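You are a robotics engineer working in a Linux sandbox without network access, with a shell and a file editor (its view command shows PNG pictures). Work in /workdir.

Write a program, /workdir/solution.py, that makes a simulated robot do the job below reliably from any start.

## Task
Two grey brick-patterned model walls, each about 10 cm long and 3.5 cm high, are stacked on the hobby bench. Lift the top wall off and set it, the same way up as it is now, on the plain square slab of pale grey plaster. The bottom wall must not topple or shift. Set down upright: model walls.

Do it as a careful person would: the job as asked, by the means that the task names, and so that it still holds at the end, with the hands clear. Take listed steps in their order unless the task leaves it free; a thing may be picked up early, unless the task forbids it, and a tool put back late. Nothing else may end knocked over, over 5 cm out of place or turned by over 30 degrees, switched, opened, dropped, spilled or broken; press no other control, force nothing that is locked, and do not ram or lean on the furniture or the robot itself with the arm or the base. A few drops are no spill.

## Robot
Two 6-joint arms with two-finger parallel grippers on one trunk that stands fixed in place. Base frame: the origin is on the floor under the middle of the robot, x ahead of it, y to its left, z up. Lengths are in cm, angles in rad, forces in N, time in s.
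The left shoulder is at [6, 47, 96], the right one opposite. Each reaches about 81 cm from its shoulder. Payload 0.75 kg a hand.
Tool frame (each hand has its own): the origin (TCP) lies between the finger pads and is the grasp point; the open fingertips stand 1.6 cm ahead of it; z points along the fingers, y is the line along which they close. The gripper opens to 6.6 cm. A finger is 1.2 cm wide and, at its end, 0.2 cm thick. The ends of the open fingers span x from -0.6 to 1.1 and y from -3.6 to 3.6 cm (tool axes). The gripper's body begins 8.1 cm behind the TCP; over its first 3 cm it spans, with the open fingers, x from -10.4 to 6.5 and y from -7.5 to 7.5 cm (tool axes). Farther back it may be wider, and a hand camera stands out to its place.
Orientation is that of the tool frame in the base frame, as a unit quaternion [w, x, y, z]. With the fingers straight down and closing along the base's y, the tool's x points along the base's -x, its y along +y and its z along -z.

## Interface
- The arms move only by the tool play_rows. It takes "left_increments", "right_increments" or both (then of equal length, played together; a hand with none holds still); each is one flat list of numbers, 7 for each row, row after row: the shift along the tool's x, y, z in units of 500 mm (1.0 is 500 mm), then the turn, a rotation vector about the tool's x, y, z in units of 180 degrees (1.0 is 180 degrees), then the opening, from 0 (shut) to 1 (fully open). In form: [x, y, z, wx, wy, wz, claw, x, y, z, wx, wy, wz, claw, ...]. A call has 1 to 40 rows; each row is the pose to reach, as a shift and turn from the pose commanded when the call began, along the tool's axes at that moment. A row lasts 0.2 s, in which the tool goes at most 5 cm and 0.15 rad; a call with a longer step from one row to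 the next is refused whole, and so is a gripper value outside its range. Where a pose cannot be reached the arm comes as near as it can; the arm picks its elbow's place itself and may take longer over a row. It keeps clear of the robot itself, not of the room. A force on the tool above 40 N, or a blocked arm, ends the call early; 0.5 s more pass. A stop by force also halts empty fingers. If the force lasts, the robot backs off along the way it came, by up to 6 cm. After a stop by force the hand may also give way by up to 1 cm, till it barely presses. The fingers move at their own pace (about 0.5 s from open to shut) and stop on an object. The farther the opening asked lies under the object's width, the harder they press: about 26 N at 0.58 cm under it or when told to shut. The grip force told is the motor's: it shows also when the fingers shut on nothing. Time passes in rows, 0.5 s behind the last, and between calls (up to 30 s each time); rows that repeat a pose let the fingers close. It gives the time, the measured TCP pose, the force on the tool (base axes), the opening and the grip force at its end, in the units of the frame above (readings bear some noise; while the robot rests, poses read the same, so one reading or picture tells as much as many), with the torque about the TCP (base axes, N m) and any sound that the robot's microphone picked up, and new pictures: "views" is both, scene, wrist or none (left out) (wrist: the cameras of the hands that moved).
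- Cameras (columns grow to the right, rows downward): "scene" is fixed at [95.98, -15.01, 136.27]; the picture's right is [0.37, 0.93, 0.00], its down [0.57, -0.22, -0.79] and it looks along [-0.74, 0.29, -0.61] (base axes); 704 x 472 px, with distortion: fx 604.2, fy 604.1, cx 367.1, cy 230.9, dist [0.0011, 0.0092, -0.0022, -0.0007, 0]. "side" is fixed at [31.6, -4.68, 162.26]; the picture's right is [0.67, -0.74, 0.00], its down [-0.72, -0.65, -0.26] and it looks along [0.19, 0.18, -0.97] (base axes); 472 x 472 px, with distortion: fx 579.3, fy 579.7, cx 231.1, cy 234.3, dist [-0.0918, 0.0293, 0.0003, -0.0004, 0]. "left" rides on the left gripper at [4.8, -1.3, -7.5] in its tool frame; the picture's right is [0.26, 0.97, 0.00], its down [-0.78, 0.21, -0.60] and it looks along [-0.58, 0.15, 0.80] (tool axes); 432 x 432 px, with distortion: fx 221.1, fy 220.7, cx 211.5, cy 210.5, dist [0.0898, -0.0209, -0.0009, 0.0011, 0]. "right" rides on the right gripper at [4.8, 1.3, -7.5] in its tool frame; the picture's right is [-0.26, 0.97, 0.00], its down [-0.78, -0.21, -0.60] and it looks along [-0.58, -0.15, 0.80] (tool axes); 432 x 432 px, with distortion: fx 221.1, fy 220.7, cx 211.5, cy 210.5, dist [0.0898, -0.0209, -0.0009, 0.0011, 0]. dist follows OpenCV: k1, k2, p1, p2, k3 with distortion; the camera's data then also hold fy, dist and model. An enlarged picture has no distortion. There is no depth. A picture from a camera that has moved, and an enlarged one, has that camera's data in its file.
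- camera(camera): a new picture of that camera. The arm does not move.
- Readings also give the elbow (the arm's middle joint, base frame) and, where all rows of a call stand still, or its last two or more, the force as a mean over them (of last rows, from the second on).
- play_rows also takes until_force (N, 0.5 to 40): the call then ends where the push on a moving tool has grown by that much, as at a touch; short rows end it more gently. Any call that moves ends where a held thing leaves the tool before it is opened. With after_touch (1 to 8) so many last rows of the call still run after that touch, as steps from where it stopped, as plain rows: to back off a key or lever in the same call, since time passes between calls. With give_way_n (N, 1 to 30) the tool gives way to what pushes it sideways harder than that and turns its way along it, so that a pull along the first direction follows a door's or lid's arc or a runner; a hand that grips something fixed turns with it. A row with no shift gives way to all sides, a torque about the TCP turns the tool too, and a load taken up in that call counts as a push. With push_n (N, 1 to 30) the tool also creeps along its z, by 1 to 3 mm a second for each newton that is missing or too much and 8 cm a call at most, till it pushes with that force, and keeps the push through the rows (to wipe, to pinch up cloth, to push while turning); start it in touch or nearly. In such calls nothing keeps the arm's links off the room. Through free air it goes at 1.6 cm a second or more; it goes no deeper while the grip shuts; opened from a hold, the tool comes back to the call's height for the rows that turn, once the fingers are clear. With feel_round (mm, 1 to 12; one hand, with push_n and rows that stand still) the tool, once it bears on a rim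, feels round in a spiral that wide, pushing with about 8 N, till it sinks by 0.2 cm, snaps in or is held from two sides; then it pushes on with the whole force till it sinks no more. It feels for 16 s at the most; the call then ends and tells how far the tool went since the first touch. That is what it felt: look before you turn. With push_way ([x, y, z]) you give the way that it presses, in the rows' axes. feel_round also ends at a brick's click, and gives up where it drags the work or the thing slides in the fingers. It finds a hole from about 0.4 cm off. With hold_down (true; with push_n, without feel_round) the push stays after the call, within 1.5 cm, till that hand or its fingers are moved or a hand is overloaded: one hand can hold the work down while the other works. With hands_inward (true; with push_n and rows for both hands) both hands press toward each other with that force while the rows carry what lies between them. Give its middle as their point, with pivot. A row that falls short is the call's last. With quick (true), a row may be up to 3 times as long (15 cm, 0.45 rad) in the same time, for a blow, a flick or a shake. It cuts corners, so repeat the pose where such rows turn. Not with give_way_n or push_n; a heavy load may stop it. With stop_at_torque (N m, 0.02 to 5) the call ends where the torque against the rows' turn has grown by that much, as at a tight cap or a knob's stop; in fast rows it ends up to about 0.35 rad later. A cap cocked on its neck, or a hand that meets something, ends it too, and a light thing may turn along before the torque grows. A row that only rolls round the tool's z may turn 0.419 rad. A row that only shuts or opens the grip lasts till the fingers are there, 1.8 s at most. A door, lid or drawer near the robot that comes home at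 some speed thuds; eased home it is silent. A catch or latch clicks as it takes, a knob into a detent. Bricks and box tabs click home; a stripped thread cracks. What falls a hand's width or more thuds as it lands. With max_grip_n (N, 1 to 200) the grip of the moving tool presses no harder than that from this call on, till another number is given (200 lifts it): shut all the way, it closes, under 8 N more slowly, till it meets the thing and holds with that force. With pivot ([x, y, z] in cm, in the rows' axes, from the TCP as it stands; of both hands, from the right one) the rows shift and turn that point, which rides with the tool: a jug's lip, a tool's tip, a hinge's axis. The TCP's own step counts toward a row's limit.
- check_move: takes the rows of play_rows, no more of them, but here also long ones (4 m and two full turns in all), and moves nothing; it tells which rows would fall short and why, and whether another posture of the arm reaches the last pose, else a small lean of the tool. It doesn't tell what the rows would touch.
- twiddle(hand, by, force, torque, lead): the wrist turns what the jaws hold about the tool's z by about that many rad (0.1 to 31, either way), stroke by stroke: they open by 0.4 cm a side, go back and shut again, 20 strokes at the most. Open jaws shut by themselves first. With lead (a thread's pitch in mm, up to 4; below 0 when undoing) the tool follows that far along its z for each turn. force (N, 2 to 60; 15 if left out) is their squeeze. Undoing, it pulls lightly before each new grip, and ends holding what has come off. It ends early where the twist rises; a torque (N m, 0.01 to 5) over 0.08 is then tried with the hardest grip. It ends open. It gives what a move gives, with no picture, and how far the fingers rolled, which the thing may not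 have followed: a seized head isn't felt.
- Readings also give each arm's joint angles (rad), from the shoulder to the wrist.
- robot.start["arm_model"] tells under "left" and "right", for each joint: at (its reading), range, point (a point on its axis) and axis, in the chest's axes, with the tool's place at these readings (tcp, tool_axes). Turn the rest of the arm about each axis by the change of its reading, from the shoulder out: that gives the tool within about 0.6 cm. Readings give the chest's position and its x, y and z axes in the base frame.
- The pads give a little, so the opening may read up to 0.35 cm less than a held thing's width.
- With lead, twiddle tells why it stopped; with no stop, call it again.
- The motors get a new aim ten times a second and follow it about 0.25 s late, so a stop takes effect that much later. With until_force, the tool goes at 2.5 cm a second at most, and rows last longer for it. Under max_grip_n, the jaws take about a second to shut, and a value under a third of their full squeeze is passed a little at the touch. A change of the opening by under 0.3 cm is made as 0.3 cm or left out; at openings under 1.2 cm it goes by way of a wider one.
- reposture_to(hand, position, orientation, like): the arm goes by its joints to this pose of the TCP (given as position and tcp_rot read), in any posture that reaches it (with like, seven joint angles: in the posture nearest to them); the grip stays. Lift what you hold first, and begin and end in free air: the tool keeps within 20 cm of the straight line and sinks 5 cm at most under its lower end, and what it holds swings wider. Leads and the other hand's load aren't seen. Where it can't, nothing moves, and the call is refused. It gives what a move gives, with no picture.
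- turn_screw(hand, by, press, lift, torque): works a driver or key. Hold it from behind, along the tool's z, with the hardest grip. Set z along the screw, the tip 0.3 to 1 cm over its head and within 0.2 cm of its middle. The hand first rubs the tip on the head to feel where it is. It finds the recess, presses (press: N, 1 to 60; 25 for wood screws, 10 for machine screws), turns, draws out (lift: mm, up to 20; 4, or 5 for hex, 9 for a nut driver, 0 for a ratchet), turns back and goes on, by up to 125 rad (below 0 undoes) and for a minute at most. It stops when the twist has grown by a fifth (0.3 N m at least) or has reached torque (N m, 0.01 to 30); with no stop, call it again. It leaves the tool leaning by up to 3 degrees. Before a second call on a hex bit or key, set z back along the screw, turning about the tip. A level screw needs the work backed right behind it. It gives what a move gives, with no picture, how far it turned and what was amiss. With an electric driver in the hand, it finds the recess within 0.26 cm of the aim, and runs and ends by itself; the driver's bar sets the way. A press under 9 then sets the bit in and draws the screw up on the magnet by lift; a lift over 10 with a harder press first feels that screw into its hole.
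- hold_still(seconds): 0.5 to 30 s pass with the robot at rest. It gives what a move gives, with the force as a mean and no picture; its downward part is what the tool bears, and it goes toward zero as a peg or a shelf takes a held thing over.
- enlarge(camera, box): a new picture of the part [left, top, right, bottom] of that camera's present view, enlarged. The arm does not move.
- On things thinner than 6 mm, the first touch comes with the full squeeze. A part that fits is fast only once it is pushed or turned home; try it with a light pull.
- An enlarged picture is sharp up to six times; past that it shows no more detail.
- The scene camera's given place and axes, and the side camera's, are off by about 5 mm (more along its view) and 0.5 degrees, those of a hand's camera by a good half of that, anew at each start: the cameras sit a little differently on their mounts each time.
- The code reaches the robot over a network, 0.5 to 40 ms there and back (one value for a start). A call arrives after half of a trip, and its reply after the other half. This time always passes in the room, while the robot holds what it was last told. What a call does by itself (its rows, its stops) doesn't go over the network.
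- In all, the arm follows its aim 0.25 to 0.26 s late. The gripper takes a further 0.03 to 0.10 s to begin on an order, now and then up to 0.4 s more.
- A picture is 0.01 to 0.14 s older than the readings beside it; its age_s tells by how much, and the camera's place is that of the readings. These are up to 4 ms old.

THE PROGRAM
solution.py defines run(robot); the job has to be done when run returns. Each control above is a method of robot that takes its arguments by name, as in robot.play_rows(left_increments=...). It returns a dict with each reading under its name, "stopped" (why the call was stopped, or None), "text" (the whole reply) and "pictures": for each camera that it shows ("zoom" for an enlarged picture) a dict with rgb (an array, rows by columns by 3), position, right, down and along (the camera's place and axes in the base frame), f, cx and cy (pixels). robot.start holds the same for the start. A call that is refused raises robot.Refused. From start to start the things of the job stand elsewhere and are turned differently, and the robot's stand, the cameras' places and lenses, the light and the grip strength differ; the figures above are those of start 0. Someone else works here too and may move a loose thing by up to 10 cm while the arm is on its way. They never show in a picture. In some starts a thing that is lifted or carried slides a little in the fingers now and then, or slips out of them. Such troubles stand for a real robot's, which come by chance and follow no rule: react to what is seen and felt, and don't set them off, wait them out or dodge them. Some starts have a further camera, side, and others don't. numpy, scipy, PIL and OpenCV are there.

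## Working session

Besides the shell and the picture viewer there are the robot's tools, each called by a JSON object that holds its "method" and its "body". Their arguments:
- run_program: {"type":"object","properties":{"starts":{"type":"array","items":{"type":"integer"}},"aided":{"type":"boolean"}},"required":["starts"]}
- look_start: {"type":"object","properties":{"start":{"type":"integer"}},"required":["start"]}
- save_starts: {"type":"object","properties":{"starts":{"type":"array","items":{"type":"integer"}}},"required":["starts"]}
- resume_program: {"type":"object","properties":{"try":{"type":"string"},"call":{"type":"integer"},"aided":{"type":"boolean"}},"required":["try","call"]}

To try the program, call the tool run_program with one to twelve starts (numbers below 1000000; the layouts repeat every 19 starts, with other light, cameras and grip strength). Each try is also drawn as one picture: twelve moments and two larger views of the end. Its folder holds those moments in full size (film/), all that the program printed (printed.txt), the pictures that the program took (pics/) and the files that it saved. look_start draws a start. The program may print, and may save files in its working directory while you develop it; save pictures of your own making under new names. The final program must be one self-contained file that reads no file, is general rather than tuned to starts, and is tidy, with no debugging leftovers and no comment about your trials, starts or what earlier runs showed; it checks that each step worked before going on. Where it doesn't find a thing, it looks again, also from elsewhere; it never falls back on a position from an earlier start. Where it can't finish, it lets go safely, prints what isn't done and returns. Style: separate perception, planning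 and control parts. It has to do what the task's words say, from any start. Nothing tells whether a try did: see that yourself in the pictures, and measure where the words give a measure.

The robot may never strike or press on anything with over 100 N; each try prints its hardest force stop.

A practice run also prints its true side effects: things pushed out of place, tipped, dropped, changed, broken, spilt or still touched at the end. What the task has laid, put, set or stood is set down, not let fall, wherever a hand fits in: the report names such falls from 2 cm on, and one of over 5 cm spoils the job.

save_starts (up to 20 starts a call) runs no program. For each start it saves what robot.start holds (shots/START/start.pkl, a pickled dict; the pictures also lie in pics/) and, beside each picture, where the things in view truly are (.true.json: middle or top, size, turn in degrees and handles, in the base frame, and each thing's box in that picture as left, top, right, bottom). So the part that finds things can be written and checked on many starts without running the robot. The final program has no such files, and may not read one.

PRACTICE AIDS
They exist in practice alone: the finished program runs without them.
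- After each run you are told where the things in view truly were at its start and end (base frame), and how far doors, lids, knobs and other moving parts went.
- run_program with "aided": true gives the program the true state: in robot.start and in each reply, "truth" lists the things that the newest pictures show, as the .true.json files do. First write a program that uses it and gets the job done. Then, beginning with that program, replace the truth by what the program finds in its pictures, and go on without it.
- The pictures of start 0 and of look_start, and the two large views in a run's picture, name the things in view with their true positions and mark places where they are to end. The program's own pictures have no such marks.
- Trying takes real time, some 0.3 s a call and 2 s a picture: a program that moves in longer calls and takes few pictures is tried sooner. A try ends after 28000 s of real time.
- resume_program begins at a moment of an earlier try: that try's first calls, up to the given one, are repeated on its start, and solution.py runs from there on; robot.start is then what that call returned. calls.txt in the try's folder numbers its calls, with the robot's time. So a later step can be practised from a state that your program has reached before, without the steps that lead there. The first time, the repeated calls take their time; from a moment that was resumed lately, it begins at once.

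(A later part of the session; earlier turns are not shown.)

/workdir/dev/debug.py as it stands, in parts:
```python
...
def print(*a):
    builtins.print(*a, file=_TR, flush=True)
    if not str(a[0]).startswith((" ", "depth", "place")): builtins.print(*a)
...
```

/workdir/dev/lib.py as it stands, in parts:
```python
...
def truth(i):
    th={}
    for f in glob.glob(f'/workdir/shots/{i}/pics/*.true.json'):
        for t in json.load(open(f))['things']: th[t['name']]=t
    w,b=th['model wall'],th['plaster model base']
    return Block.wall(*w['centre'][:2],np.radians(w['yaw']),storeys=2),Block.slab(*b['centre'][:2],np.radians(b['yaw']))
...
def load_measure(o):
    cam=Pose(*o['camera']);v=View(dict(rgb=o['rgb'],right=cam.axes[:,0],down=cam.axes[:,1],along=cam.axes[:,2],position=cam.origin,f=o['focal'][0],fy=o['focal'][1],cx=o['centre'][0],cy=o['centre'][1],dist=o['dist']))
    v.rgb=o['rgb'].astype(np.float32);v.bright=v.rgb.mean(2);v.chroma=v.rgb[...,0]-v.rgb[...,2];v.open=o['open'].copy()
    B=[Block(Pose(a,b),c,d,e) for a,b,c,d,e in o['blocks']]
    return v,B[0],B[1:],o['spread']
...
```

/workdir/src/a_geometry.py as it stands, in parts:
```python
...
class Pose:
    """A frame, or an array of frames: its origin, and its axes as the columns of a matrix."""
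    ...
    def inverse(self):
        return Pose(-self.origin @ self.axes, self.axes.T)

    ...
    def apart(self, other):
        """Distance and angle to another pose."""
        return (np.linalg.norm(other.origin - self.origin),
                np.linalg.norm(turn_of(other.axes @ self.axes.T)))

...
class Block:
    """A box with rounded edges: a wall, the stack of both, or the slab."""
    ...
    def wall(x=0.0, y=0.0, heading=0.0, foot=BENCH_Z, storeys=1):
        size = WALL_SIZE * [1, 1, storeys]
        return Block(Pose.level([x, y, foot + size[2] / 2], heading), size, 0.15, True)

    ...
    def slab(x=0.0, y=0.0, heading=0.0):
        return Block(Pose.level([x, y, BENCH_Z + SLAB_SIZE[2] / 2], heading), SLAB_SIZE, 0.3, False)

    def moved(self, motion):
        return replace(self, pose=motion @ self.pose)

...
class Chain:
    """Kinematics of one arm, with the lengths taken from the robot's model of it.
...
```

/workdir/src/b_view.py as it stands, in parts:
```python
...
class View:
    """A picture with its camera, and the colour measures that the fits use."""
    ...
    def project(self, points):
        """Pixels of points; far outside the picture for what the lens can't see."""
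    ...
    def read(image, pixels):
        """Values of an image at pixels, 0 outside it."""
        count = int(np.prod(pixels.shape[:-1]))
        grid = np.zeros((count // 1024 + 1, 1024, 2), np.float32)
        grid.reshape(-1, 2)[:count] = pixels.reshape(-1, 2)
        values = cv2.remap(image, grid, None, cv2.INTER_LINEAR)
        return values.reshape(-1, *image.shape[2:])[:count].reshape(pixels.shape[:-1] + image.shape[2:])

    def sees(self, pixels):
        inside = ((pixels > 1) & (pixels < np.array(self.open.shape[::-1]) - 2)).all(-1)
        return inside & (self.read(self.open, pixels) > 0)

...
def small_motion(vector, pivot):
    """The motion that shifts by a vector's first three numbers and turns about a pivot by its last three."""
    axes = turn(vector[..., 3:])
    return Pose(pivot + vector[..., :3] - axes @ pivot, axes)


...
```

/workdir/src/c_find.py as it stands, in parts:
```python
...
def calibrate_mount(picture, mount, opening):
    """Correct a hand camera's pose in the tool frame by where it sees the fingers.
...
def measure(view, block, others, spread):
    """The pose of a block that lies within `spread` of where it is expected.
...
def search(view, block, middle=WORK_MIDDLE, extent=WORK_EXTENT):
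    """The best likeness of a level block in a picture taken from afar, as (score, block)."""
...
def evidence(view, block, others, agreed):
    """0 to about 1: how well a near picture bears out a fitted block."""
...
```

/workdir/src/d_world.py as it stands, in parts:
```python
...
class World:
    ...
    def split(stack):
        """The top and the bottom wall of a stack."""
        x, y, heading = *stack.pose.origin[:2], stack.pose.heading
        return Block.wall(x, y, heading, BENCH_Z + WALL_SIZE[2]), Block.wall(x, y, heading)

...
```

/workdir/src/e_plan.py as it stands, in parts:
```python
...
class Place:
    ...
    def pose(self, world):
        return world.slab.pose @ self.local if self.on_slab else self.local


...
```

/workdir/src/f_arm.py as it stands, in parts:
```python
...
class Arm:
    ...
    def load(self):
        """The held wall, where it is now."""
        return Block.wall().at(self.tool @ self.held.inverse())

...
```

```bash
cd /workdir && cat > dev/t13.py <<'E'
exec(open('/workdir/dev/lib.py').read())
import os
from multiprocessing import Pool
def job(i):
    s=pickle.load(open(f'/workdir/shots/{i}/start.pkl','rb'));T=truth(i);out=[]
    for cam,p in s['pictures'].items():
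        v=View(p);raw=np.asarray(p['rgb'],np.float32)
        px=v.project(np.mgrid[50:72:0.7,-40:40:0.7,80:81].reshape(3,-1).T);px=px[v.sees(px)];c=v.read(v.rgb,px);c=c[c.mean(1)>0.6*np.percentile(c.mean(1),80)] if len(c) else c
        col=np.median(c,0) if len(c)>50 else np.full(3,np.nan); white=(c.min(1)>225).mean() if len(c)>50 else 0
        g=raw.mean(2);a=cv2.GaussianBlur(g,(0,0),.7);b=cv2.GaussianBlur(g,(0,0),2.5)
        G=lambda x:np.percentile(np.hypot(cv2.Sobel(x,-1,1,0),cv2.Sobel(x,-1,0,1)),99.5)
        sharp=G(a)/G(b);noise=np.median(np.abs(g-a))
        r=dict(i=i,cam=cam,col=col,white=white,sharp=sharp,noise=noise)
        if cam in('scene','side'):
            for n,m,t in zip(('stack','slab'),(Block.wall(storeys=2),Block.slab()),T):
                sc,b=search(v,m);r[n]=(sc,np.linalg.norm(b.pose.origin-t.pose.origin) if b else 99)
        else:
            tool=Chain(s,cam).tool(np.array(s[cam+'_joint angles'])[Chain.MOVING]);r['fing']=calibrate_mount(p,tool.inverse()@v.camera,6.6)[1]
        out.append(r)
    return out
if __name__=='__main__':
    I=sorted(int(x) for x in os.listdir('/workdir/shots'))
    with Pool(2) as p: R=sum(p.map(job,I),[])
    pickle.dump(R,open('/tmp/t13.pkl','wb'))
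E
cat > dev/t14.py <<'E'
import pickle,numpy as np
R=pickle.load(open('/tmp/t13.pkl','rb'))
for kind in (('left','right'),('scene',),('side',)):
    S=[r for r in R if r['cam'] in kind and np.isfinite(r['col'][0])];print(kind,len(S))
    nm=lambda r:f"{r['i']}{r['cam'][0] if len(kind)>1 else ''}"
    for name,key in (('bright',lambda r:-r['col'].mean()),('dark',lambda r:r['col'].mean()),('blur',lambda r:r['sharp']),('noise',lambda r:-r['noise']),('lowchroma',lambda r:(r['col'][0]-r['col'][2])/r['col'].mean()),('hichroma',lambda r:-(r['col'][0]-r['col'][2])/r['col'].mean())):
        S.sort(key=key);print('  ',name,'med %.2f'%abs(key(S[len(S)//2])),' '.join(f"{nm(r)}:{abs(key(r)):.3g}" for r in S[:8]))
    if len(kind)>1: S.sort(key=lambda r:r['fing']);print('   fing',' '.join(f"{nm(r)}:{r['fing']:.2f}" for r in S[:12]))
    else:
        for n in('stack','slab'):
            print('  ',n,'wrong',' '.join(f"{r['i']}:{r[n][0]:.2f}" for r in S if r[n][1]>3.5));ok=sorted((r for r in S if r[n][1]<=3.5),key=lambda r:r[n][0]);print('  ',n,'low',' '.join(f"{r['i']}:{r[n][0]:.2f}" for r in ok[:10]))
print('no side',len({r['i'] for r in R})-sum(r['cam']=='side' for r in R))
E
time python3 dev/t13.py; python3 dev/t14.py
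```

```text
('left', 'right') 249
   bright med 169.42 100l:237 13r:225 304l:225 28r:223 365l:218 38r:213 35r:212 303r:212
   dark med 169.42 18l:43.2 354l:43.3 317r:129 391r:129 363l:132 30r:134 356r:136 369r:138
   blur med 2.25 26r:1.91 323r:1.92 47r:1.93 308r:1.93 372l:1.93 302r:1.94 307r:1.94 314r:1.94
   noise med 0.77 28l:1.33 303l:1.31 347l:1.3 340r:1.25 54r:1.23 365r:1.21 25l:1.19 12r:1.18
   lowchroma med 0.58 345r:0.348 100l:0.217 18l:0.34 304l:0.372 13r:0.377 324r:0.382 28r:0.391 308r:0.392
   hichroma med 0.58 300r:0.713 323r:0.71 348r:0.689 57r:0.688 58r:0.683 325l:0.68 326r:0.68 382r:0.676
   fing 58r:0.73 365r:0.77 39r:0.77 362r:0.77 319r:0.79 305l:0.79 5r:0.79 15r:0.79 345r:0.79 322r:0.80 361l:0.80 325r:0.80
('scene',) 160
   bright med 162.32 321:226 8:207 304:201 337:198 51:197 38:197 303:197 378:195
   dark med 162.57 53:116 318:119 334:131 50:135 366:135 373:136 332:136 397:136
   blur med 2.38 40:2.09 346:2.1 366:2.12 327:2.12 376:2.13 2:2.14 313:2.14 14:2.16
   noise med 0.76 321:1.24 385:1.23 18:1.21 337:1.11 357:1.11 48:1.09 44:1.07 36:1.05
   lowchroma med 0.55 23:0.311 321:0.334 345:0.365 16:0.376 303:0.387 377:0.393 310:0.394 370:0.398
   hichroma med 0.55 305:0.724 34:0.717 4:0.705 364:0.677 336:0.667 26:0.654 43:0.653 363:0.649
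   stack wrong 
   stack low 8:0.65 391:0.69 354:0.70 34:0.71 36:0.71 106:0.72 326:0.73 16:0.73 376:0.74 2:0.75
   slab wrong 
   slab low 391:0.61 21:0.62 396:0.63 20:0.65 40:0.65 325:0.66 52:0.67 26:0.68 324:0.68 356:0.69
('side',) 160
   bright med 161.09 355:221 54:215 106:202 385:200 354:200 338:198 321:196 10:194
   dark med 161.16 391:127 9:132 49:135 12:136 369:137 343:138 349:138 21:139
   blur med 2.51 361:2.18 372:2.19 343:2.21 310:2.22 41:2.23 364:2.24 49:2.24 59:2.24
   noise med 0.81 329:1.62 36:1.51 23:1.41 34:1.33 330:1.32 367:1.29 42:1.28 358:1.28
   lowchroma med 0.58 355:0.358 320:0.391 383:0.429 308:0.443 54:0.452 18:0.456 4:0.479 359:0.479
   hichroma med 0.58 9:0.715 58:0.697 326:0.689 325:0.671 336:0.669 366:0.666 393:0.664 327:0.662
   stack wrong 
   stack low 343:0.77 47:0.78 385:0.78 36:0.79 340:0.80 348:0.81 397:0.82 330:0.82 368:0.83 384:0.83
   slab wrong 
   slab low 19:0.72 380:0.89 393:0.95 372:0.95 323:0.96 54:0.96 6:0.96 378:0.97 55:0.97 322:0.97
no side 0
real	1m8.111s
user	2m10.621s
sys	0m2.320s
```

```bash
cd /workdir && cat > dev/t15.py <<'E'
"""degraded-camera benchmark of measure + evidence:  t15.py [modes...]"""
exec(open('/workdir/dev/lib.py').read())
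from multiprocessing import Pool
import os
def samples():
    if os.path.exists('/tmp/t15_s.pkl'): return pickle.load(open('/tmp/t15_s.pkl','rb'))
    S=[]
    for f in sorted(glob.glob('/workdir/runs/021_*/log.pkl')+glob.glob('/workdir/runs/013_*/log.pkl')+glob.glob('/workdir/runs/020_*/log.pkl')):
        if 'start100' in f or 'start101' in f or '013_start70' in f: continue
        for o in pickle.load(open(f,'rb')):
            if o['kind']!='measure' or o['focal'][0]>300 or o['rgb'].shape[:2]!=(432,432): continue
            sp=o['spread'];h=np.sqrt(sp[5,5]-sp[4,4]) if sp[5,5]>sp[4,4] else 0
            kind='far' if abs(sp[3,3]-.05**2)<1e-9 and abs(h-.03)<1e-4 else 'close' if abs(sp[3,3]-.015**2)<1e-9 and abs(h-.005)<1e-4 else 'hold' if o['open'].all() else None
            if kind is None or o['agreed']<(.72 if kind=='hold' else .85): continue
            b=o['blocks'][0];o['name']=f.split('/')[-2][:3]+'_'+f.split('start')[1][:-8]+'#%d'%o['n'];o['type']=kind+'-'+('slab' if not b[4] else 'wall' if b[2][2]<5 else 'stack');S.append(o)
    rng=np.random.default_rng(0);by={}
    for o in S: by.setdefault(o['type'],[]).append(o)
    S=[v[i] for v in by.values() for i in rng.permutation(len(v))[:40]]
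    pickle.dump(S,open('/tmp/t15_s.pkl','wb'));return S
def degrade(o,mode,seed):
    v,b,others,sp=load_measure(o);rgb=v.rgb;rng=np.random.default_rng(seed)
    px=v.project(np.mgrid[50:72:0.5,-40:40:0.5,80:81].reshape(3,-1).T);c=v.read(rgb,px[v.sees(px)]);c=c[(c[:,0]-c[:,2]>.3*c.mean(1))&(c.mean(1)>60)]
    col=np.median(c,0) if len(c)>20 else np.array([215,170,110.])
    if 'glare' in mode: rgb=rgb*np.array([325,262,200])/col
    if 'bright' in mode: rgb=rgb*np.array([295,238,170])/col
    if 'dark' in mode: rgb=rgb*125/col.mean()+rng.normal(0,1.5,rgb.shape)
    if 'blur' in mode: rgb=cv2.GaussianBlur(rgb,(0,0),1.2)
    cam=v.camera;w=View(dict(rgb=np.clip(rgb,0,255),right=cam.axes[:,0],down=cam.axes[:,1],along=cam.axes[:,2],position=cam.origin,f=o['focal'][0],fy=o['focal'][1],cx=o['centre'][0],cy=o['centre'][1],dist=o['dist']))
    w.open=w.open&o['open'];true=b.moved(Pose(*o['motion']))
    k=.75 if o['type'].startswith('far') and b.bricks else .5
    d=rng.multivariate_normal(np.zeros(6),sp*k*k);m=small_motion(d,true.pose.origin)
    return w,true.moved(m),[x.moved(m@Pose(*o['motion'])) if not o['type'].startswith('hold') else x for x in others],sp,true
def job(a):
    i,mode=a;o=S[i];v,g,others,sp,true=degrade(o,mode,i);t0=time.time()
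    m,ag=measure(v,g,others,sp);f=g.moved(m);ev=evidence(v,f,others,ag)
    return dict(i=i,mode=mode,type=o['type'],name=o['name'],err=true.pose.apart(f.pose),ag=ag,ev=ev,t=time.time()-t0,pose=(f.pose.origin,f.pose.axes))
S=samples()
if __name__=='__main__':
    modes=sys.argv[1:] or['none','glare','bright+blur','blur']
    with Pool(2) as p: R=p.map(job,[(i,m) for m in modes for i in range(len(S))],4)
    pickle.dump(R,open('/tmp/t15.pkl','wb'));print('time %.2f'%np.mean([r['t'] for r in R]))
    for t in sorted({r['type'] for r in R}):
        line='%-12s'%t
        for m in modes:
            X=[r for r in R if r['type']==t and r['mode']==m];e=np.array([r['err'][0] for r in X]);ev=np.array([r['ag' if t[0]=='h' else 'ev'] for r in X]);good=e<(.9 if 'slab' in t else .55);acc=ev>(.5 if t[0]=='h' else .65)
            line+=' | %s n%d err %.2f good-rej %2d bad-acc %2d bad-rej %2d'%(m[:6],len(X),np.median(e),(good&~acc).sum(),(~good&acc).sum(),(~good&~acc).sum())
        print(line)
E
time python3 dev/t15.py
```

```text
time 0.38
close-slab   | none n27 err 0.01 good-rej  0 bad-acc  0 bad-rej  0 | glare n27 err 0.03 good-rej  0 bad-acc  0 bad-rej  0 | bright n27 err 0.03 good-rej  0 bad-acc  0 bad-rej  0 | blur n27 err 0.01 good-rej  0 bad-acc  0 bad-rej  0
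close-stack  | none n21 err 0.01 good-rej  0 bad-acc  0 bad-rej  0 | glare n21 err 0.03 good-rej 14 bad-acc  0 bad-rej  0 | bright n21 err 0.04 good-rej 10 bad-acc  0 bad-rej  0 | blur n21 err 0.02 good-rej  0 bad-acc  0 bad-rej  0
close-wall   | none n10 err 0.01 good-rej  0 bad-acc  0 bad-rej  0 | glare n10 err 0.04 good-rej  1 bad-acc  0 bad-rej  0 | bright n10 err 0.05 good-rej  0 bad-acc  0 bad-rej  0 | blur n10 err 0.01 good-rej  0 bad-acc  0 bad-rej  0
far-slab     | none n40 err 0.04 good-rej  0 bad-acc  3 bad-rej  0 | glare n40 err 0.05 good-rej  0 bad-acc  3 bad-rej  0 | bright n40 err 0.08 good-rej  0 bad-acc  4 bad-rej  0 | blur n40 err 0.04 good-rej  0 bad-acc  2 bad-rej  0
far-stack    | none n40 err 0.01 good-rej  0 bad-acc  0 bad-rej  0 | glare n40 err 0.03 good-rej  1 bad-acc  2 bad-rej  3 | bright n40 err 0.10 good-rej  2 bad-acc  0 bad-rej  6 | blur n40 err 0.02 good-rej  0 bad-acc  0 bad-rej  0
far-wall     | none n40 err 0.13 good-rej  0 bad-acc  1 bad-rej  0 | glare n40 err 0.12 good-rej  1 bad-acc  2 bad-rej  0 | bright n40 err 0.30 good-rej  1 bad-acc  5 bad-rej  0 | blur n40 err 0.20 good-rej  1 bad-acc  6 bad-rej  0
hold-wall    | none n40 err 0.03 good-rej  0 bad-acc  1 bad-rej  0 | glare n40 err 0.07 good-rej  1 bad-acc  0 bad-rej  6 | bright n40 err 0.05 good-rej  0 bad-acc  0 bad-rej  2 | blur n40 err 0.03 good-rej  0 bad-acc  0 bad-rej  0
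real	2m55.712s
user	5m41.699s
sys	0m1.390s
```

```bash
cd /workdir && wc -l src/*.py && cat src/a_geometry.py src/b_view.py
```

```text
  293 src/a_geometry.py
  139 src/b_view.py
  372 src/c_find.py
  254 src/d_world.py
  283 src/e_plan.py
  212 src/f_arm.py
  225 src/g_job.py
 1778 total
"""Lift the top model wall off the stack and stand it on the plaster slab.

The fixed cameras find the things, a hand camera measures them against the
fingers, and the wall is carried level, close over the bench.  Where no one
arm reaches both places, one arm stands the wall on a clear spot of the bench
and the other takes it from there.  Lengths are in cm, angles in rad.
"""
from contextlib import suppress
from dataclasses import dataclass, field, replace
from functools import cached_property
from itertools import product

import cv2
import numpy as np
from scipy.spatial.transform import Rotation

BENCH_Z, BENCH_THICKNESS = 80.0, 4.5
WALL_SIZE = np.array([10.0, 2.2, 3.6])
SLAB_SIZE = np.array([9.0, 9.0, 1.8])
BRICK_LENGTH, BRICK_HEIGHT = 2.0, 1.2
FULL_OPENING, PAD_AHEAD = 6.6, 1.2
WORK_MIDDLE, WORK_EXTENT = np.array([60.0, 0.0, BENCH_Z]), (14.0, 40.0)
FARTHEST_X, MOVE_RANGE = 76.0, 13.0
AHEAD, LEFT, UP = np.eye(3)
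FLAT = AHEAD + LEFT


class Setback(Exception):
    """A step did not work; the job goes on from a fresh look."""


class Unfinished(Exception):
    """The job can't be finished."""


# ================================================================== geometry

def first(items):
    return items[0]


def turn(vector):
    """Rotation matrix (or a stack of them) of a rotation vector."""
    return Rotation.from_rotvec(vector).as_matrix()


def turn_of(matrix):
    return Rotation.from_matrix(matrix).as_rotvec()


def about(axis, angle):
    """Rotation matrix about a unit axis; an array of angles gives an array of matrices."""
    skew = np.cross(np.eye(3), axis)
    angle = np.asarray(angle, float)[..., None, None]
    return np.eye(3) + np.sin(angle) * skew + (1 - np.cos(angle)) * (skew @ skew)


def unit(vectors):
    return vectors / np.maximum(np.linalg.norm(vectors, axis=-1, keepdims=True), 1e-9)


def wrap(angle, period=2 * np.pi):
    return (angle + period / 2) % period - period / 2


@dataclass(frozen=True, eq=False)
class Pose:
    """A frame, or an array of frames: its origin, and its axes as the columns of a matrix."""
    origin: np.ndarray
    axes: np.ndarray

    @staticmethod
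    def level(origin, heading):
        return Pose(np.array(origin, float), about(UP, heading))

    def __matmul__(self, other):
        return Pose(self.origin + (self.axes @ other.origin[..., None])[..., 0], self.axes @ other.axes)

    def __getitem__(self, index):
        return Pose(self.origin[index], self.axes[index])

    def inverse(self):
        return Pose(-self.origin @ self.axes, self.axes.T)

    def place(self, points):
        if self.origin.ndim == 1:
            return points @ self.axes.T + self.origin
        return points @ np.swapaxes(self.axes, -1, -2) + self.origin[..., None, :]

    def local(self, points):
        return (points - self.origin) @ self.axes

    def shifted(self, shift):
        return Pose(self.origin + shift, self.axes)

    def toward(self, other, share):
        return Pose(self.origin + share * (other.origin - self.origin),
                    turn(share * turn_of(other.axes @ self.axes.T)) @ self.axes)

    def apart(self, other):
        """Distance and angle to another pose."""
        return (np.linalg.norm(other.origin - self.origin),
                np.linalg.norm(turn_of(other.axes @ self.axes.T)))

    @property
    def heading(self):
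        return np.arctan2(self.axes[..., 1, 0], self.axes[..., 0, 0])


STILL = Pose(np.zeros(3), np.eye(3))
HALF_TURN = Pose.level(np.zeros(3), np.pi)
UPRIGHT, ON_SIDE, ON_END = np.eye(3), about(AHEAD, np.pi / 2), about(LEFT, np.pi / 2)


@dataclass(frozen=True, eq=False)
class Block:
    """A box with rounded edges: a wall, the stack of both, or the slab."""
    pose: Pose
    size: np.ndarray
    rounding: float
    bricks: bool

    @staticmethod
    def wall(x=0.0, y=0.0, heading=0.0, foot=BENCH_Z, storeys=1):
        size = WALL_SIZE * [1, 1, storeys]
        return Block(Pose.level([x, y, foot + size[2] / 2], heading), size, 0.15, True)

    @staticmethod
    def slab(x=0.0, y=0.0, heading=0.0):
        return Block(Pose.level([x, y, BENCH_Z + SLAB_SIZE[2] / 2], heading), SLAB_SIZE, 0.3, False)

    def moved(self, motion):
        return replace(self, pose=motion @ self.pose)

    def at(self, pose):
        return replace(self, pose=pose)

    def resting(self, axes, foot=BENCH_Z):
        """The block over the origin, with these axes and its lowest corner at this height."""
        return self.at(Pose((foot + np.abs(axes[2]) @ self.size / 2) * UP, axes))

    def levelled(self):
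        """The block, turned the shortest way onto one of its faces."""
        rises = self.pose.axes[2]
        upward = self.pose.axes @ (np.sign(rises) * (np.abs(rises) == np.abs(rises).max()))
        lean = np.arccos(min(upward[2], 1.0))
        return self.at(Pose(self.pose.origin, turn(lean * unit(np.cross(upward, UP))) @ self.pose.axes))

    @property
    def level(self):
        return np.abs(self.pose.axes[2]).max() > 0.99999

    @property
    def top(self):
        return self.corners()[:, 2].max()

    def lattice(self, count, share=1.0):
        """Points spread evenly through this share of the block, `count` along each edge."""
        shares = np.array(list(product(np.linspace(-share / 2, share / 2, count), repeat=3)))
        return self.pose.place(shares * self.size)

    def corners(self):
        return self.lattice(2)

    def distance(self, points):
        """How far points lie outside the block."""
        beyond = np.abs(self.pose.local(points)) - self.size / 2
        return np.linalg.norm(np.maximum(beyond, 0.0), axis=-1)

    def in_line(self, eye, points, margin=0.0):
        """Whether the lines of sight from the eye through the points meet the block."""
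        start = self.pose.local(eye)
        rays = self.pose.local(points) - start
        rays = np.where(np.abs(rays) < 1e-9, 1e-9, rays)
        half = self.size / 2 + margin
        a, b = (-half - start) / rays, (half - start) / rays
        enter, leave = np.minimum(a, b).max(-1), np.maximum(a, b).min(-1)
        return (enter < leave) & (leave > 0)

    def outline(self, eye, spacing):
        """Points on the edges with their tangents and outward normals, and the angle of view that
        each stands for (0 off the silhouette).  The eye may be an array of shape (n, 1, 3)."""
        core = self.size / 2 - self.rounding
        points, pieces, one, other = [], [], [], []
        for k, s1, s2 in product(range(3), (-1, 1), (-1, 1)):
            along, n1, n2 = np.roll(np.eye(3), -k, axis=0) * [[1], [s1], [s2]]
            count = max(3, int(round(self.size[k] / spacing)))
            for share in (np.arange(count) + 0.5) / count * 2 - 1:
                points.append((along * share + n1 + n2) * core)
                pieces.append(along * self.size / count), one.append(n1), other.append(n2)
        points, pieces, one, other = map(np.array, (points, pieces, one, other))
        sight = self.pose.local(eye) - points
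        a, b = (sight * one).sum(-1, keepdims=True), (sight * other).sum(-1, keepdims=True)
        normals = unit(np.abs(b) * one + np.abs(a) * other)
        back = self.pose.axes.T
        return (self.pose.place(points + self.rounding * normals), unit(pieces) @ back,
                normals @ back, (a * b < 0)[..., 0] * angle_of_view(pieces, sight))

    def joints(self, eye, spacing):
        """Points on the mortar joints that face the eye, with their tangents, the angle of view
        that each stands for and the step to the next joint."""
        half = self.size / 2
        face = half - self.rounding / 3
        x, y, z = np.eye(3)
        lines = [(x * at + z * side * face[2], y, z * side, x * BRICK_LENGTH)
                 for at, side in product(np.arange(BRICK_LENGTH - half[0], half[0] - 0.1, BRICK_LENGTH), (-1, 1))]
        for at, side in product(np.arange(BRICK_HEIGHT - half[2], half[2] - 0.1, BRICK_HEIGHT), (-1, 1)):
            lines.append((z * at + x * side * face[0], y, x * side, z * BRICK_HEIGHT))
            lines.append((z * at + y * side * face[1], x, y * side, z * BRICK_HEIGHT))
        rows, eye = [], self.pose.local(eye)
        for middle, along, outward, pitch in lines if self.bricks else []:
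            if unit(eye - middle) @ outward > 0.15:
                span = half @ along - 0.35
                count = min(10, int(2 * span / spacing) + 2)
                rows += [(middle + at * along, along * 2 * (half @ along) / count, pitch)
                         for at in np.linspace(-span, span, count)]
        points, pieces, pitches = np.reshape(rows, (-1, 3, 3)).transpose(1, 0, 2)
        back = self.pose.axes.T
        return self.pose.place(points), unit(pieces) @ back, angle_of_view(pieces, eye - points), pitches @ back


def headroom(points, obstacles, margin):
    """How high the points are above the bench, or above the level obstacles that they are within `margin` of."""
    ground = np.full(len(points), BENCH_Z)
    for block in obstacles:
        over = (np.abs(block.pose.local(points)) < block.size / 2 + margin)[:, :2].all(1)
        ground[over] = np.maximum(ground[over], block.top)
    return (points[:, 2] - ground).min()


def dropped(block, supports):
    """The block, let fall straight down onto one of its faces."""
    flat = block.levelled()
    return flat.at(flat.pose.shifted(-headroom(flat.lattice(7), supports, -0.5) * UP))


def angle_of_view(pieces, sights):
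    return np.linalg.norm(np.cross(pieces, sights), axis=-1) / (sights * sights).sum(-1)


class Chain:
    """Kinematics of one arm, with the lengths taken from the robot's model of it.
    The six joints are: yaw, shoulder, elbow, forearm roll, wrist pitch, hand roll."""
    MOVING = [0, 1, 3, 4, 5, 6]

    def __init__(self, start, side):
        model = start["arm_model"][side]
        shoulder, elbow, wrist = np.array(model["point"])[[1, 3, 5]]
        self.shoulder = shoulder + start["chest position"]
        self.upper, self.fore, self.hand = np.linalg.norm(
            [elbow - shoulder, wrist - elbow, model["tcp"] - wrist], axis=1)
        self.reach = self.upper + self.fore + self.hand
        self.sign = np.sign(model["axis"][0][2])
        upper = (elbow - shoulder) @ about(UP, self.sign * model["at"][0])
        self.crook = np.arctan2(upper[0], upper[2]) - model["at"][1]
        self.limits = np.array(model["range"])[self.MOVING]

    def wrist(self, tool):
        return tool.origin - self.hand * tool.axes[..., 2]

    def slack(self, tool):
        """How much farther the arm could stretch with the tool in this pose."""
        return self.upper + self.fore - np.linalg.norm(self.wrist(tool) - self.shoulder, axis=-1)

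    def drawn_in(self, tool, slack):
        """The pose, moved toward the shoulder if need be so that this much slack is left."""
        outward = unit((self.wrist(tool) - self.shoulder) * FLAT)
        while self.slack(tool) < slack and (self.wrist(tool) - self.shoulder) @ outward > 1:
            tool = tool.shifted(-0.02 * outward)
        return tool

    def joints(self, tool):
        x, y, z = np.moveaxis(self.wrist(tool) - self.shoulder, -1, 0)
        span = np.minimum(np.sqrt(x * x + y * y + z * z), self.upper + self.fore - 1e-6)
        heading, slope = np.arctan2(y, x), np.arctan2(np.hypot(x, y), z)
        excess = (self.upper ** 2 - self.fore ** 2) / span
        upper = slope - np.arccos((span + excess) / (2 * self.upper)) - self.crook
        fore = slope + np.arccos((span - excess) / (2 * self.fore))
        hand = about(LEFT, -fore) @ about(UP, -heading) @ tool.axes
        return np.stack([self.sign * heading, upper, fore - upper,
                         self.sign * np.arctan2(hand[..., 1, 2], hand[..., 0, 2]),
                         np.arccos(np.clip(hand[..., 2, 2], -1, 1)),
                         self.sign * np.arctan2(hand[..., 2, 1], -hand[..., 2, 0])], -1)

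    def elbow(self, joints):
        axes = about(UP, self.sign * joints[0]) @ about(LEFT, joints[1] + self.crook)
        return self.shoulder + self.upper * axes[:, 2]

    def tool(self, joints):
        yaw, shoulder, elbow, roll, pitch, spin = joints
        fore = about(UP, self.sign * yaw) @ about(LEFT, shoulder + elbow)
        axes = fore @ about(UP, self.sign * roll) @ about(LEFT, pitch) @ about(UP, self.sign * spin)
        return Pose(self.elbow(joints) + self.fore * fore[:, 2] + self.hand * axes[:, 2], axes)


# ================================================================ perception

class View:
    """A picture with its camera, and the colour measures that the fits use."""

    def __init__(self, picture, camera=None):
        axes = np.column_stack([picture["right"], picture["down"], picture["along"]])
        self.camera = camera or Pose(np.array(picture["position"], float), axes)
        self.focal = np.array([picture["f"], picture.get("fy", picture["f"])], float)
        self.centre = np.array([picture["cx"], picture["cy"]], float)
        self.dist = np.array(picture.get("dist", np.zeros(5)), float)
        self.rgb = cv2.GaussianBlur(np.asarray(picture["rgb"], np.float32), (0, 0), 0.6)
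        self.bright = self.rgb.mean(2)
        self.chroma = self.rgb[..., 0] - self.rgb[..., 2]
        self.open = np.ones(self.bright.shape, np.uint8)

    @property
    def eye(self):
        return self.camera.origin

    def project(self, points):
        """Pixels of points; far outside the picture for what the lens can't see."""
        local = self.camera.local(points)
        x, y = np.moveaxis(local[..., :2] / np.maximum(local[..., 2:], 0.05), -1, 0)
        k1, k2, p1, p2, k3 = self.dist
        r2 = x * x + y * y
        bent = np.minimum(r2, 2.0)
        radial = 1 + bent * (k1 + bent * (k2 + bent * k3))
        flat = np.stack([x * radial + 2 * p1 * x * y + p2 * (r2 + 2 * x * x),
                         y * radial + 2 * p2 * x * y + p1 * (r2 + 2 * y * y)], -1)
        return np.clip(flat * self.focal + self.centre, -5000, 5000)

    def pixel_size(self, points):
        return np.maximum(self.camera.local(points)[..., 2:], 0.5) / self.focal[0]

    @staticmethod
    def read(image, pixels):
        """Values of an image at pixels, 0 outside it."""
        count = int(np.prod(pixels.shape[:-1]))
        grid = np.zeros((count // 1024 + 1, 1024, 2), np.float32)
        grid.reshape(-1, 2)[:count] = pixels.reshape(-1, 2)
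        values = cv2.remap(image, grid, None, cv2.INTER_LINEAR)
        return values.reshape(-1, *image.shape[2:])[:count].reshape(pixels.shape[:-1] + image.shape[2:])

    def sees(self, pixels):
        inside = ((pixels > 1) & (pixels < np.array(self.open.shape[::-1]) - 2)).all(-1)
        return inside & (self.read(self.open, pixels) > 0)

    def hide(self, points, margin=3):
        """Leave out the part of the picture that the hull of these points covers."""
        hull = cv2.convexHull(np.round(self.project(points)).astype(np.int32))
        cv2.fillConvexPoly(self.open, hull, 0)
        cv2.polylines(self.open, [hull], True, 0, 2 * margin)

    def wood(self):
        """Brightness and chroma of the bare bench in this picture."""
        pixels = self.project(np.mgrid[52:74:0.7, -50:50:0.7, BENCH_Z:BENCH_Z + 1].reshape(3, -1).T)
        pixels = pixels[self.sees(pixels)]
        bright, chroma = self.read(self.bright, pixels), self.read(self.chroma, pixels)
        timber = (chroma > 0.35 * bright) & (bright > 60)
        if timber.sum() < 20:
            return 160.0, 100.0
        return np.median(bright[timber]), np.median(chroma[timber])

    def greyness(self):
        """1 where a pixel has the colour of plaster, 0 on wood and on what is black."""
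        bright, chroma = self.wood()
        shade = self.bright / bright
        limit = np.interp(shade, [0.2, 0.5, 1.2, 1.45], [0.2, 0.44, 0.48, 0.25])
        pale = np.clip((limit - self.chroma / chroma) / 0.16 + 0.5, 0, 1)
        return (pale * np.clip((shade - 0.15) / 0.1, 0, 1)).astype(np.float32)

    def grooves(self):
        """1 on thin dark lines, such as mortar joints, and 0 elsewhere."""
        around = cv2.morphologyEx(self.bright, cv2.MORPH_CLOSE, np.ones((11, 11), np.uint8))
        return np.clip(((around - self.bright) / (around + 15) - 0.04) / 0.1, 0, 1)

    def find_edges(self, points, tangents, normals, reach, kind):
        """Look along each normal, up to `reach` pixels, for an edge of the given kind.
        Returns its offset in pixels and how clear it is (0 to 1)."""
        size = self.pixel_size(points)
        steps = np.arange(-np.ceil(reach) - 2, np.ceil(reach) + 2.1, 0.5)
        across = points[:, None] + (normals * size)[:, None] * steps[:, None]
        pixels = self.project(across[:, None] + (tangents * size)[:, None, None] * np.array([-1.2, 0, 1.2])[:, None, None])
        colour = self.read(self.rgb, pixels).mean(1)
        seen = self.sees(pixels).all(1)
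        bright, chroma = colour.mean(-1), colour[..., 0] - colour[..., 2]
        level = (bright * seen).sum(1, keepdims=True) / np.maximum(seen.sum(1, keepdims=True), 1) + 15
        rise = (bright[:, 5:-1] - bright[:, 1:-5]) / level
        if kind == "joint":
            answer = 2 * (np.minimum(bright[:, 6:], bright[:, :-6]) - bright[:, 3:-3]) / level
        elif kind == "finger":
            answer = rise
        else:
            answer = np.hypot(np.maximum(chroma[:, 5:-1] - chroma[:, 1:-5], 0) / level * 1.5, 0.4 * rise)
        steps, valid = steps[3:-3], seen[:, 6:] & seen[:, :-6]
        near = np.exp(-0.5 * (steps / reach) ** 2) * (np.abs(steps) <= reach)
        best = np.clip(np.argmax(answer * near * valid, 1), 1, len(steps) - 2)
        rows = np.arange(len(points))
        before, peak, after = (answer[rows, best + k] for k in (-1, 0, 1))
        shift = np.clip(0.5 * (after - before) / np.maximum(2 * peak - before - after, 1e-6), -1, 1)
        usable = valid[rows, best - 1] & valid[rows, best + 1] & valid[:, len(steps) // 2]
        return steps[best] + 0.5 * shift, np.clip((peak - 0.02) / 0.2, 0, 1) * usable


def small_motion(vector, pivot):
    """The motion that shifts by a vector's first three numbers and turns about a pivot by its last three."""
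    axes = turn(vector[..., 3:])
    return Pose(pivot + vector[..., :3] - axes @ pivot, axes)


def align(view, marks, pivot, spread, start=None, reaches=(6, 4, 3, 2.5, 2, 2)):
    """Find the small motion that lays a model's edges on those in the picture.

    marks(motion, reach) gives the model's points, their normals, the offset and clarity
    of the edge found at each, and the length in pixels that each stands for.  Spread is
    the covariance of the motion.  Returns its vector and the share of the edges found.
    """
    vector = np.zeros(6) if start is None else np.array(start, float)
    stiffness = np.linalg.inv(spread)
    agreed = 0.0
    for reach in reaches:
        points, normals, offsets, clarity, lengths = marks(small_motion(vector, pivot), reach)
        if len(points) < 8:
            return vector, 0.0
        rows = np.hstack([normals, np.cross(points - pivot - vector[:3], normals)]) / view.pixel_size(points)
        step = np.zeros(6)
        for scale in (0.6 * reach, 0.4 * reach, max(0.25 * reach, 0.7), max(0.2 * reach, 0.7)):
            misses = offsets - rows @ step
            trust = 0.3 * clarity * np.minimum(lengths / 4, 2) / (1 + (misses / scale) ** 2)
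            step = np.linalg.solve(rows.T @ (rows * trust[:, None]) + stiffness,
                                   rows.T @ (trust * offsets) - stiffness @ vector)
        vector = vector + step
        agreed = np.average((np.abs(offsets - rows @ step) < 0.75 * reach) & (clarity > 0.1), weights=lengths)
    return vector, agreed
```

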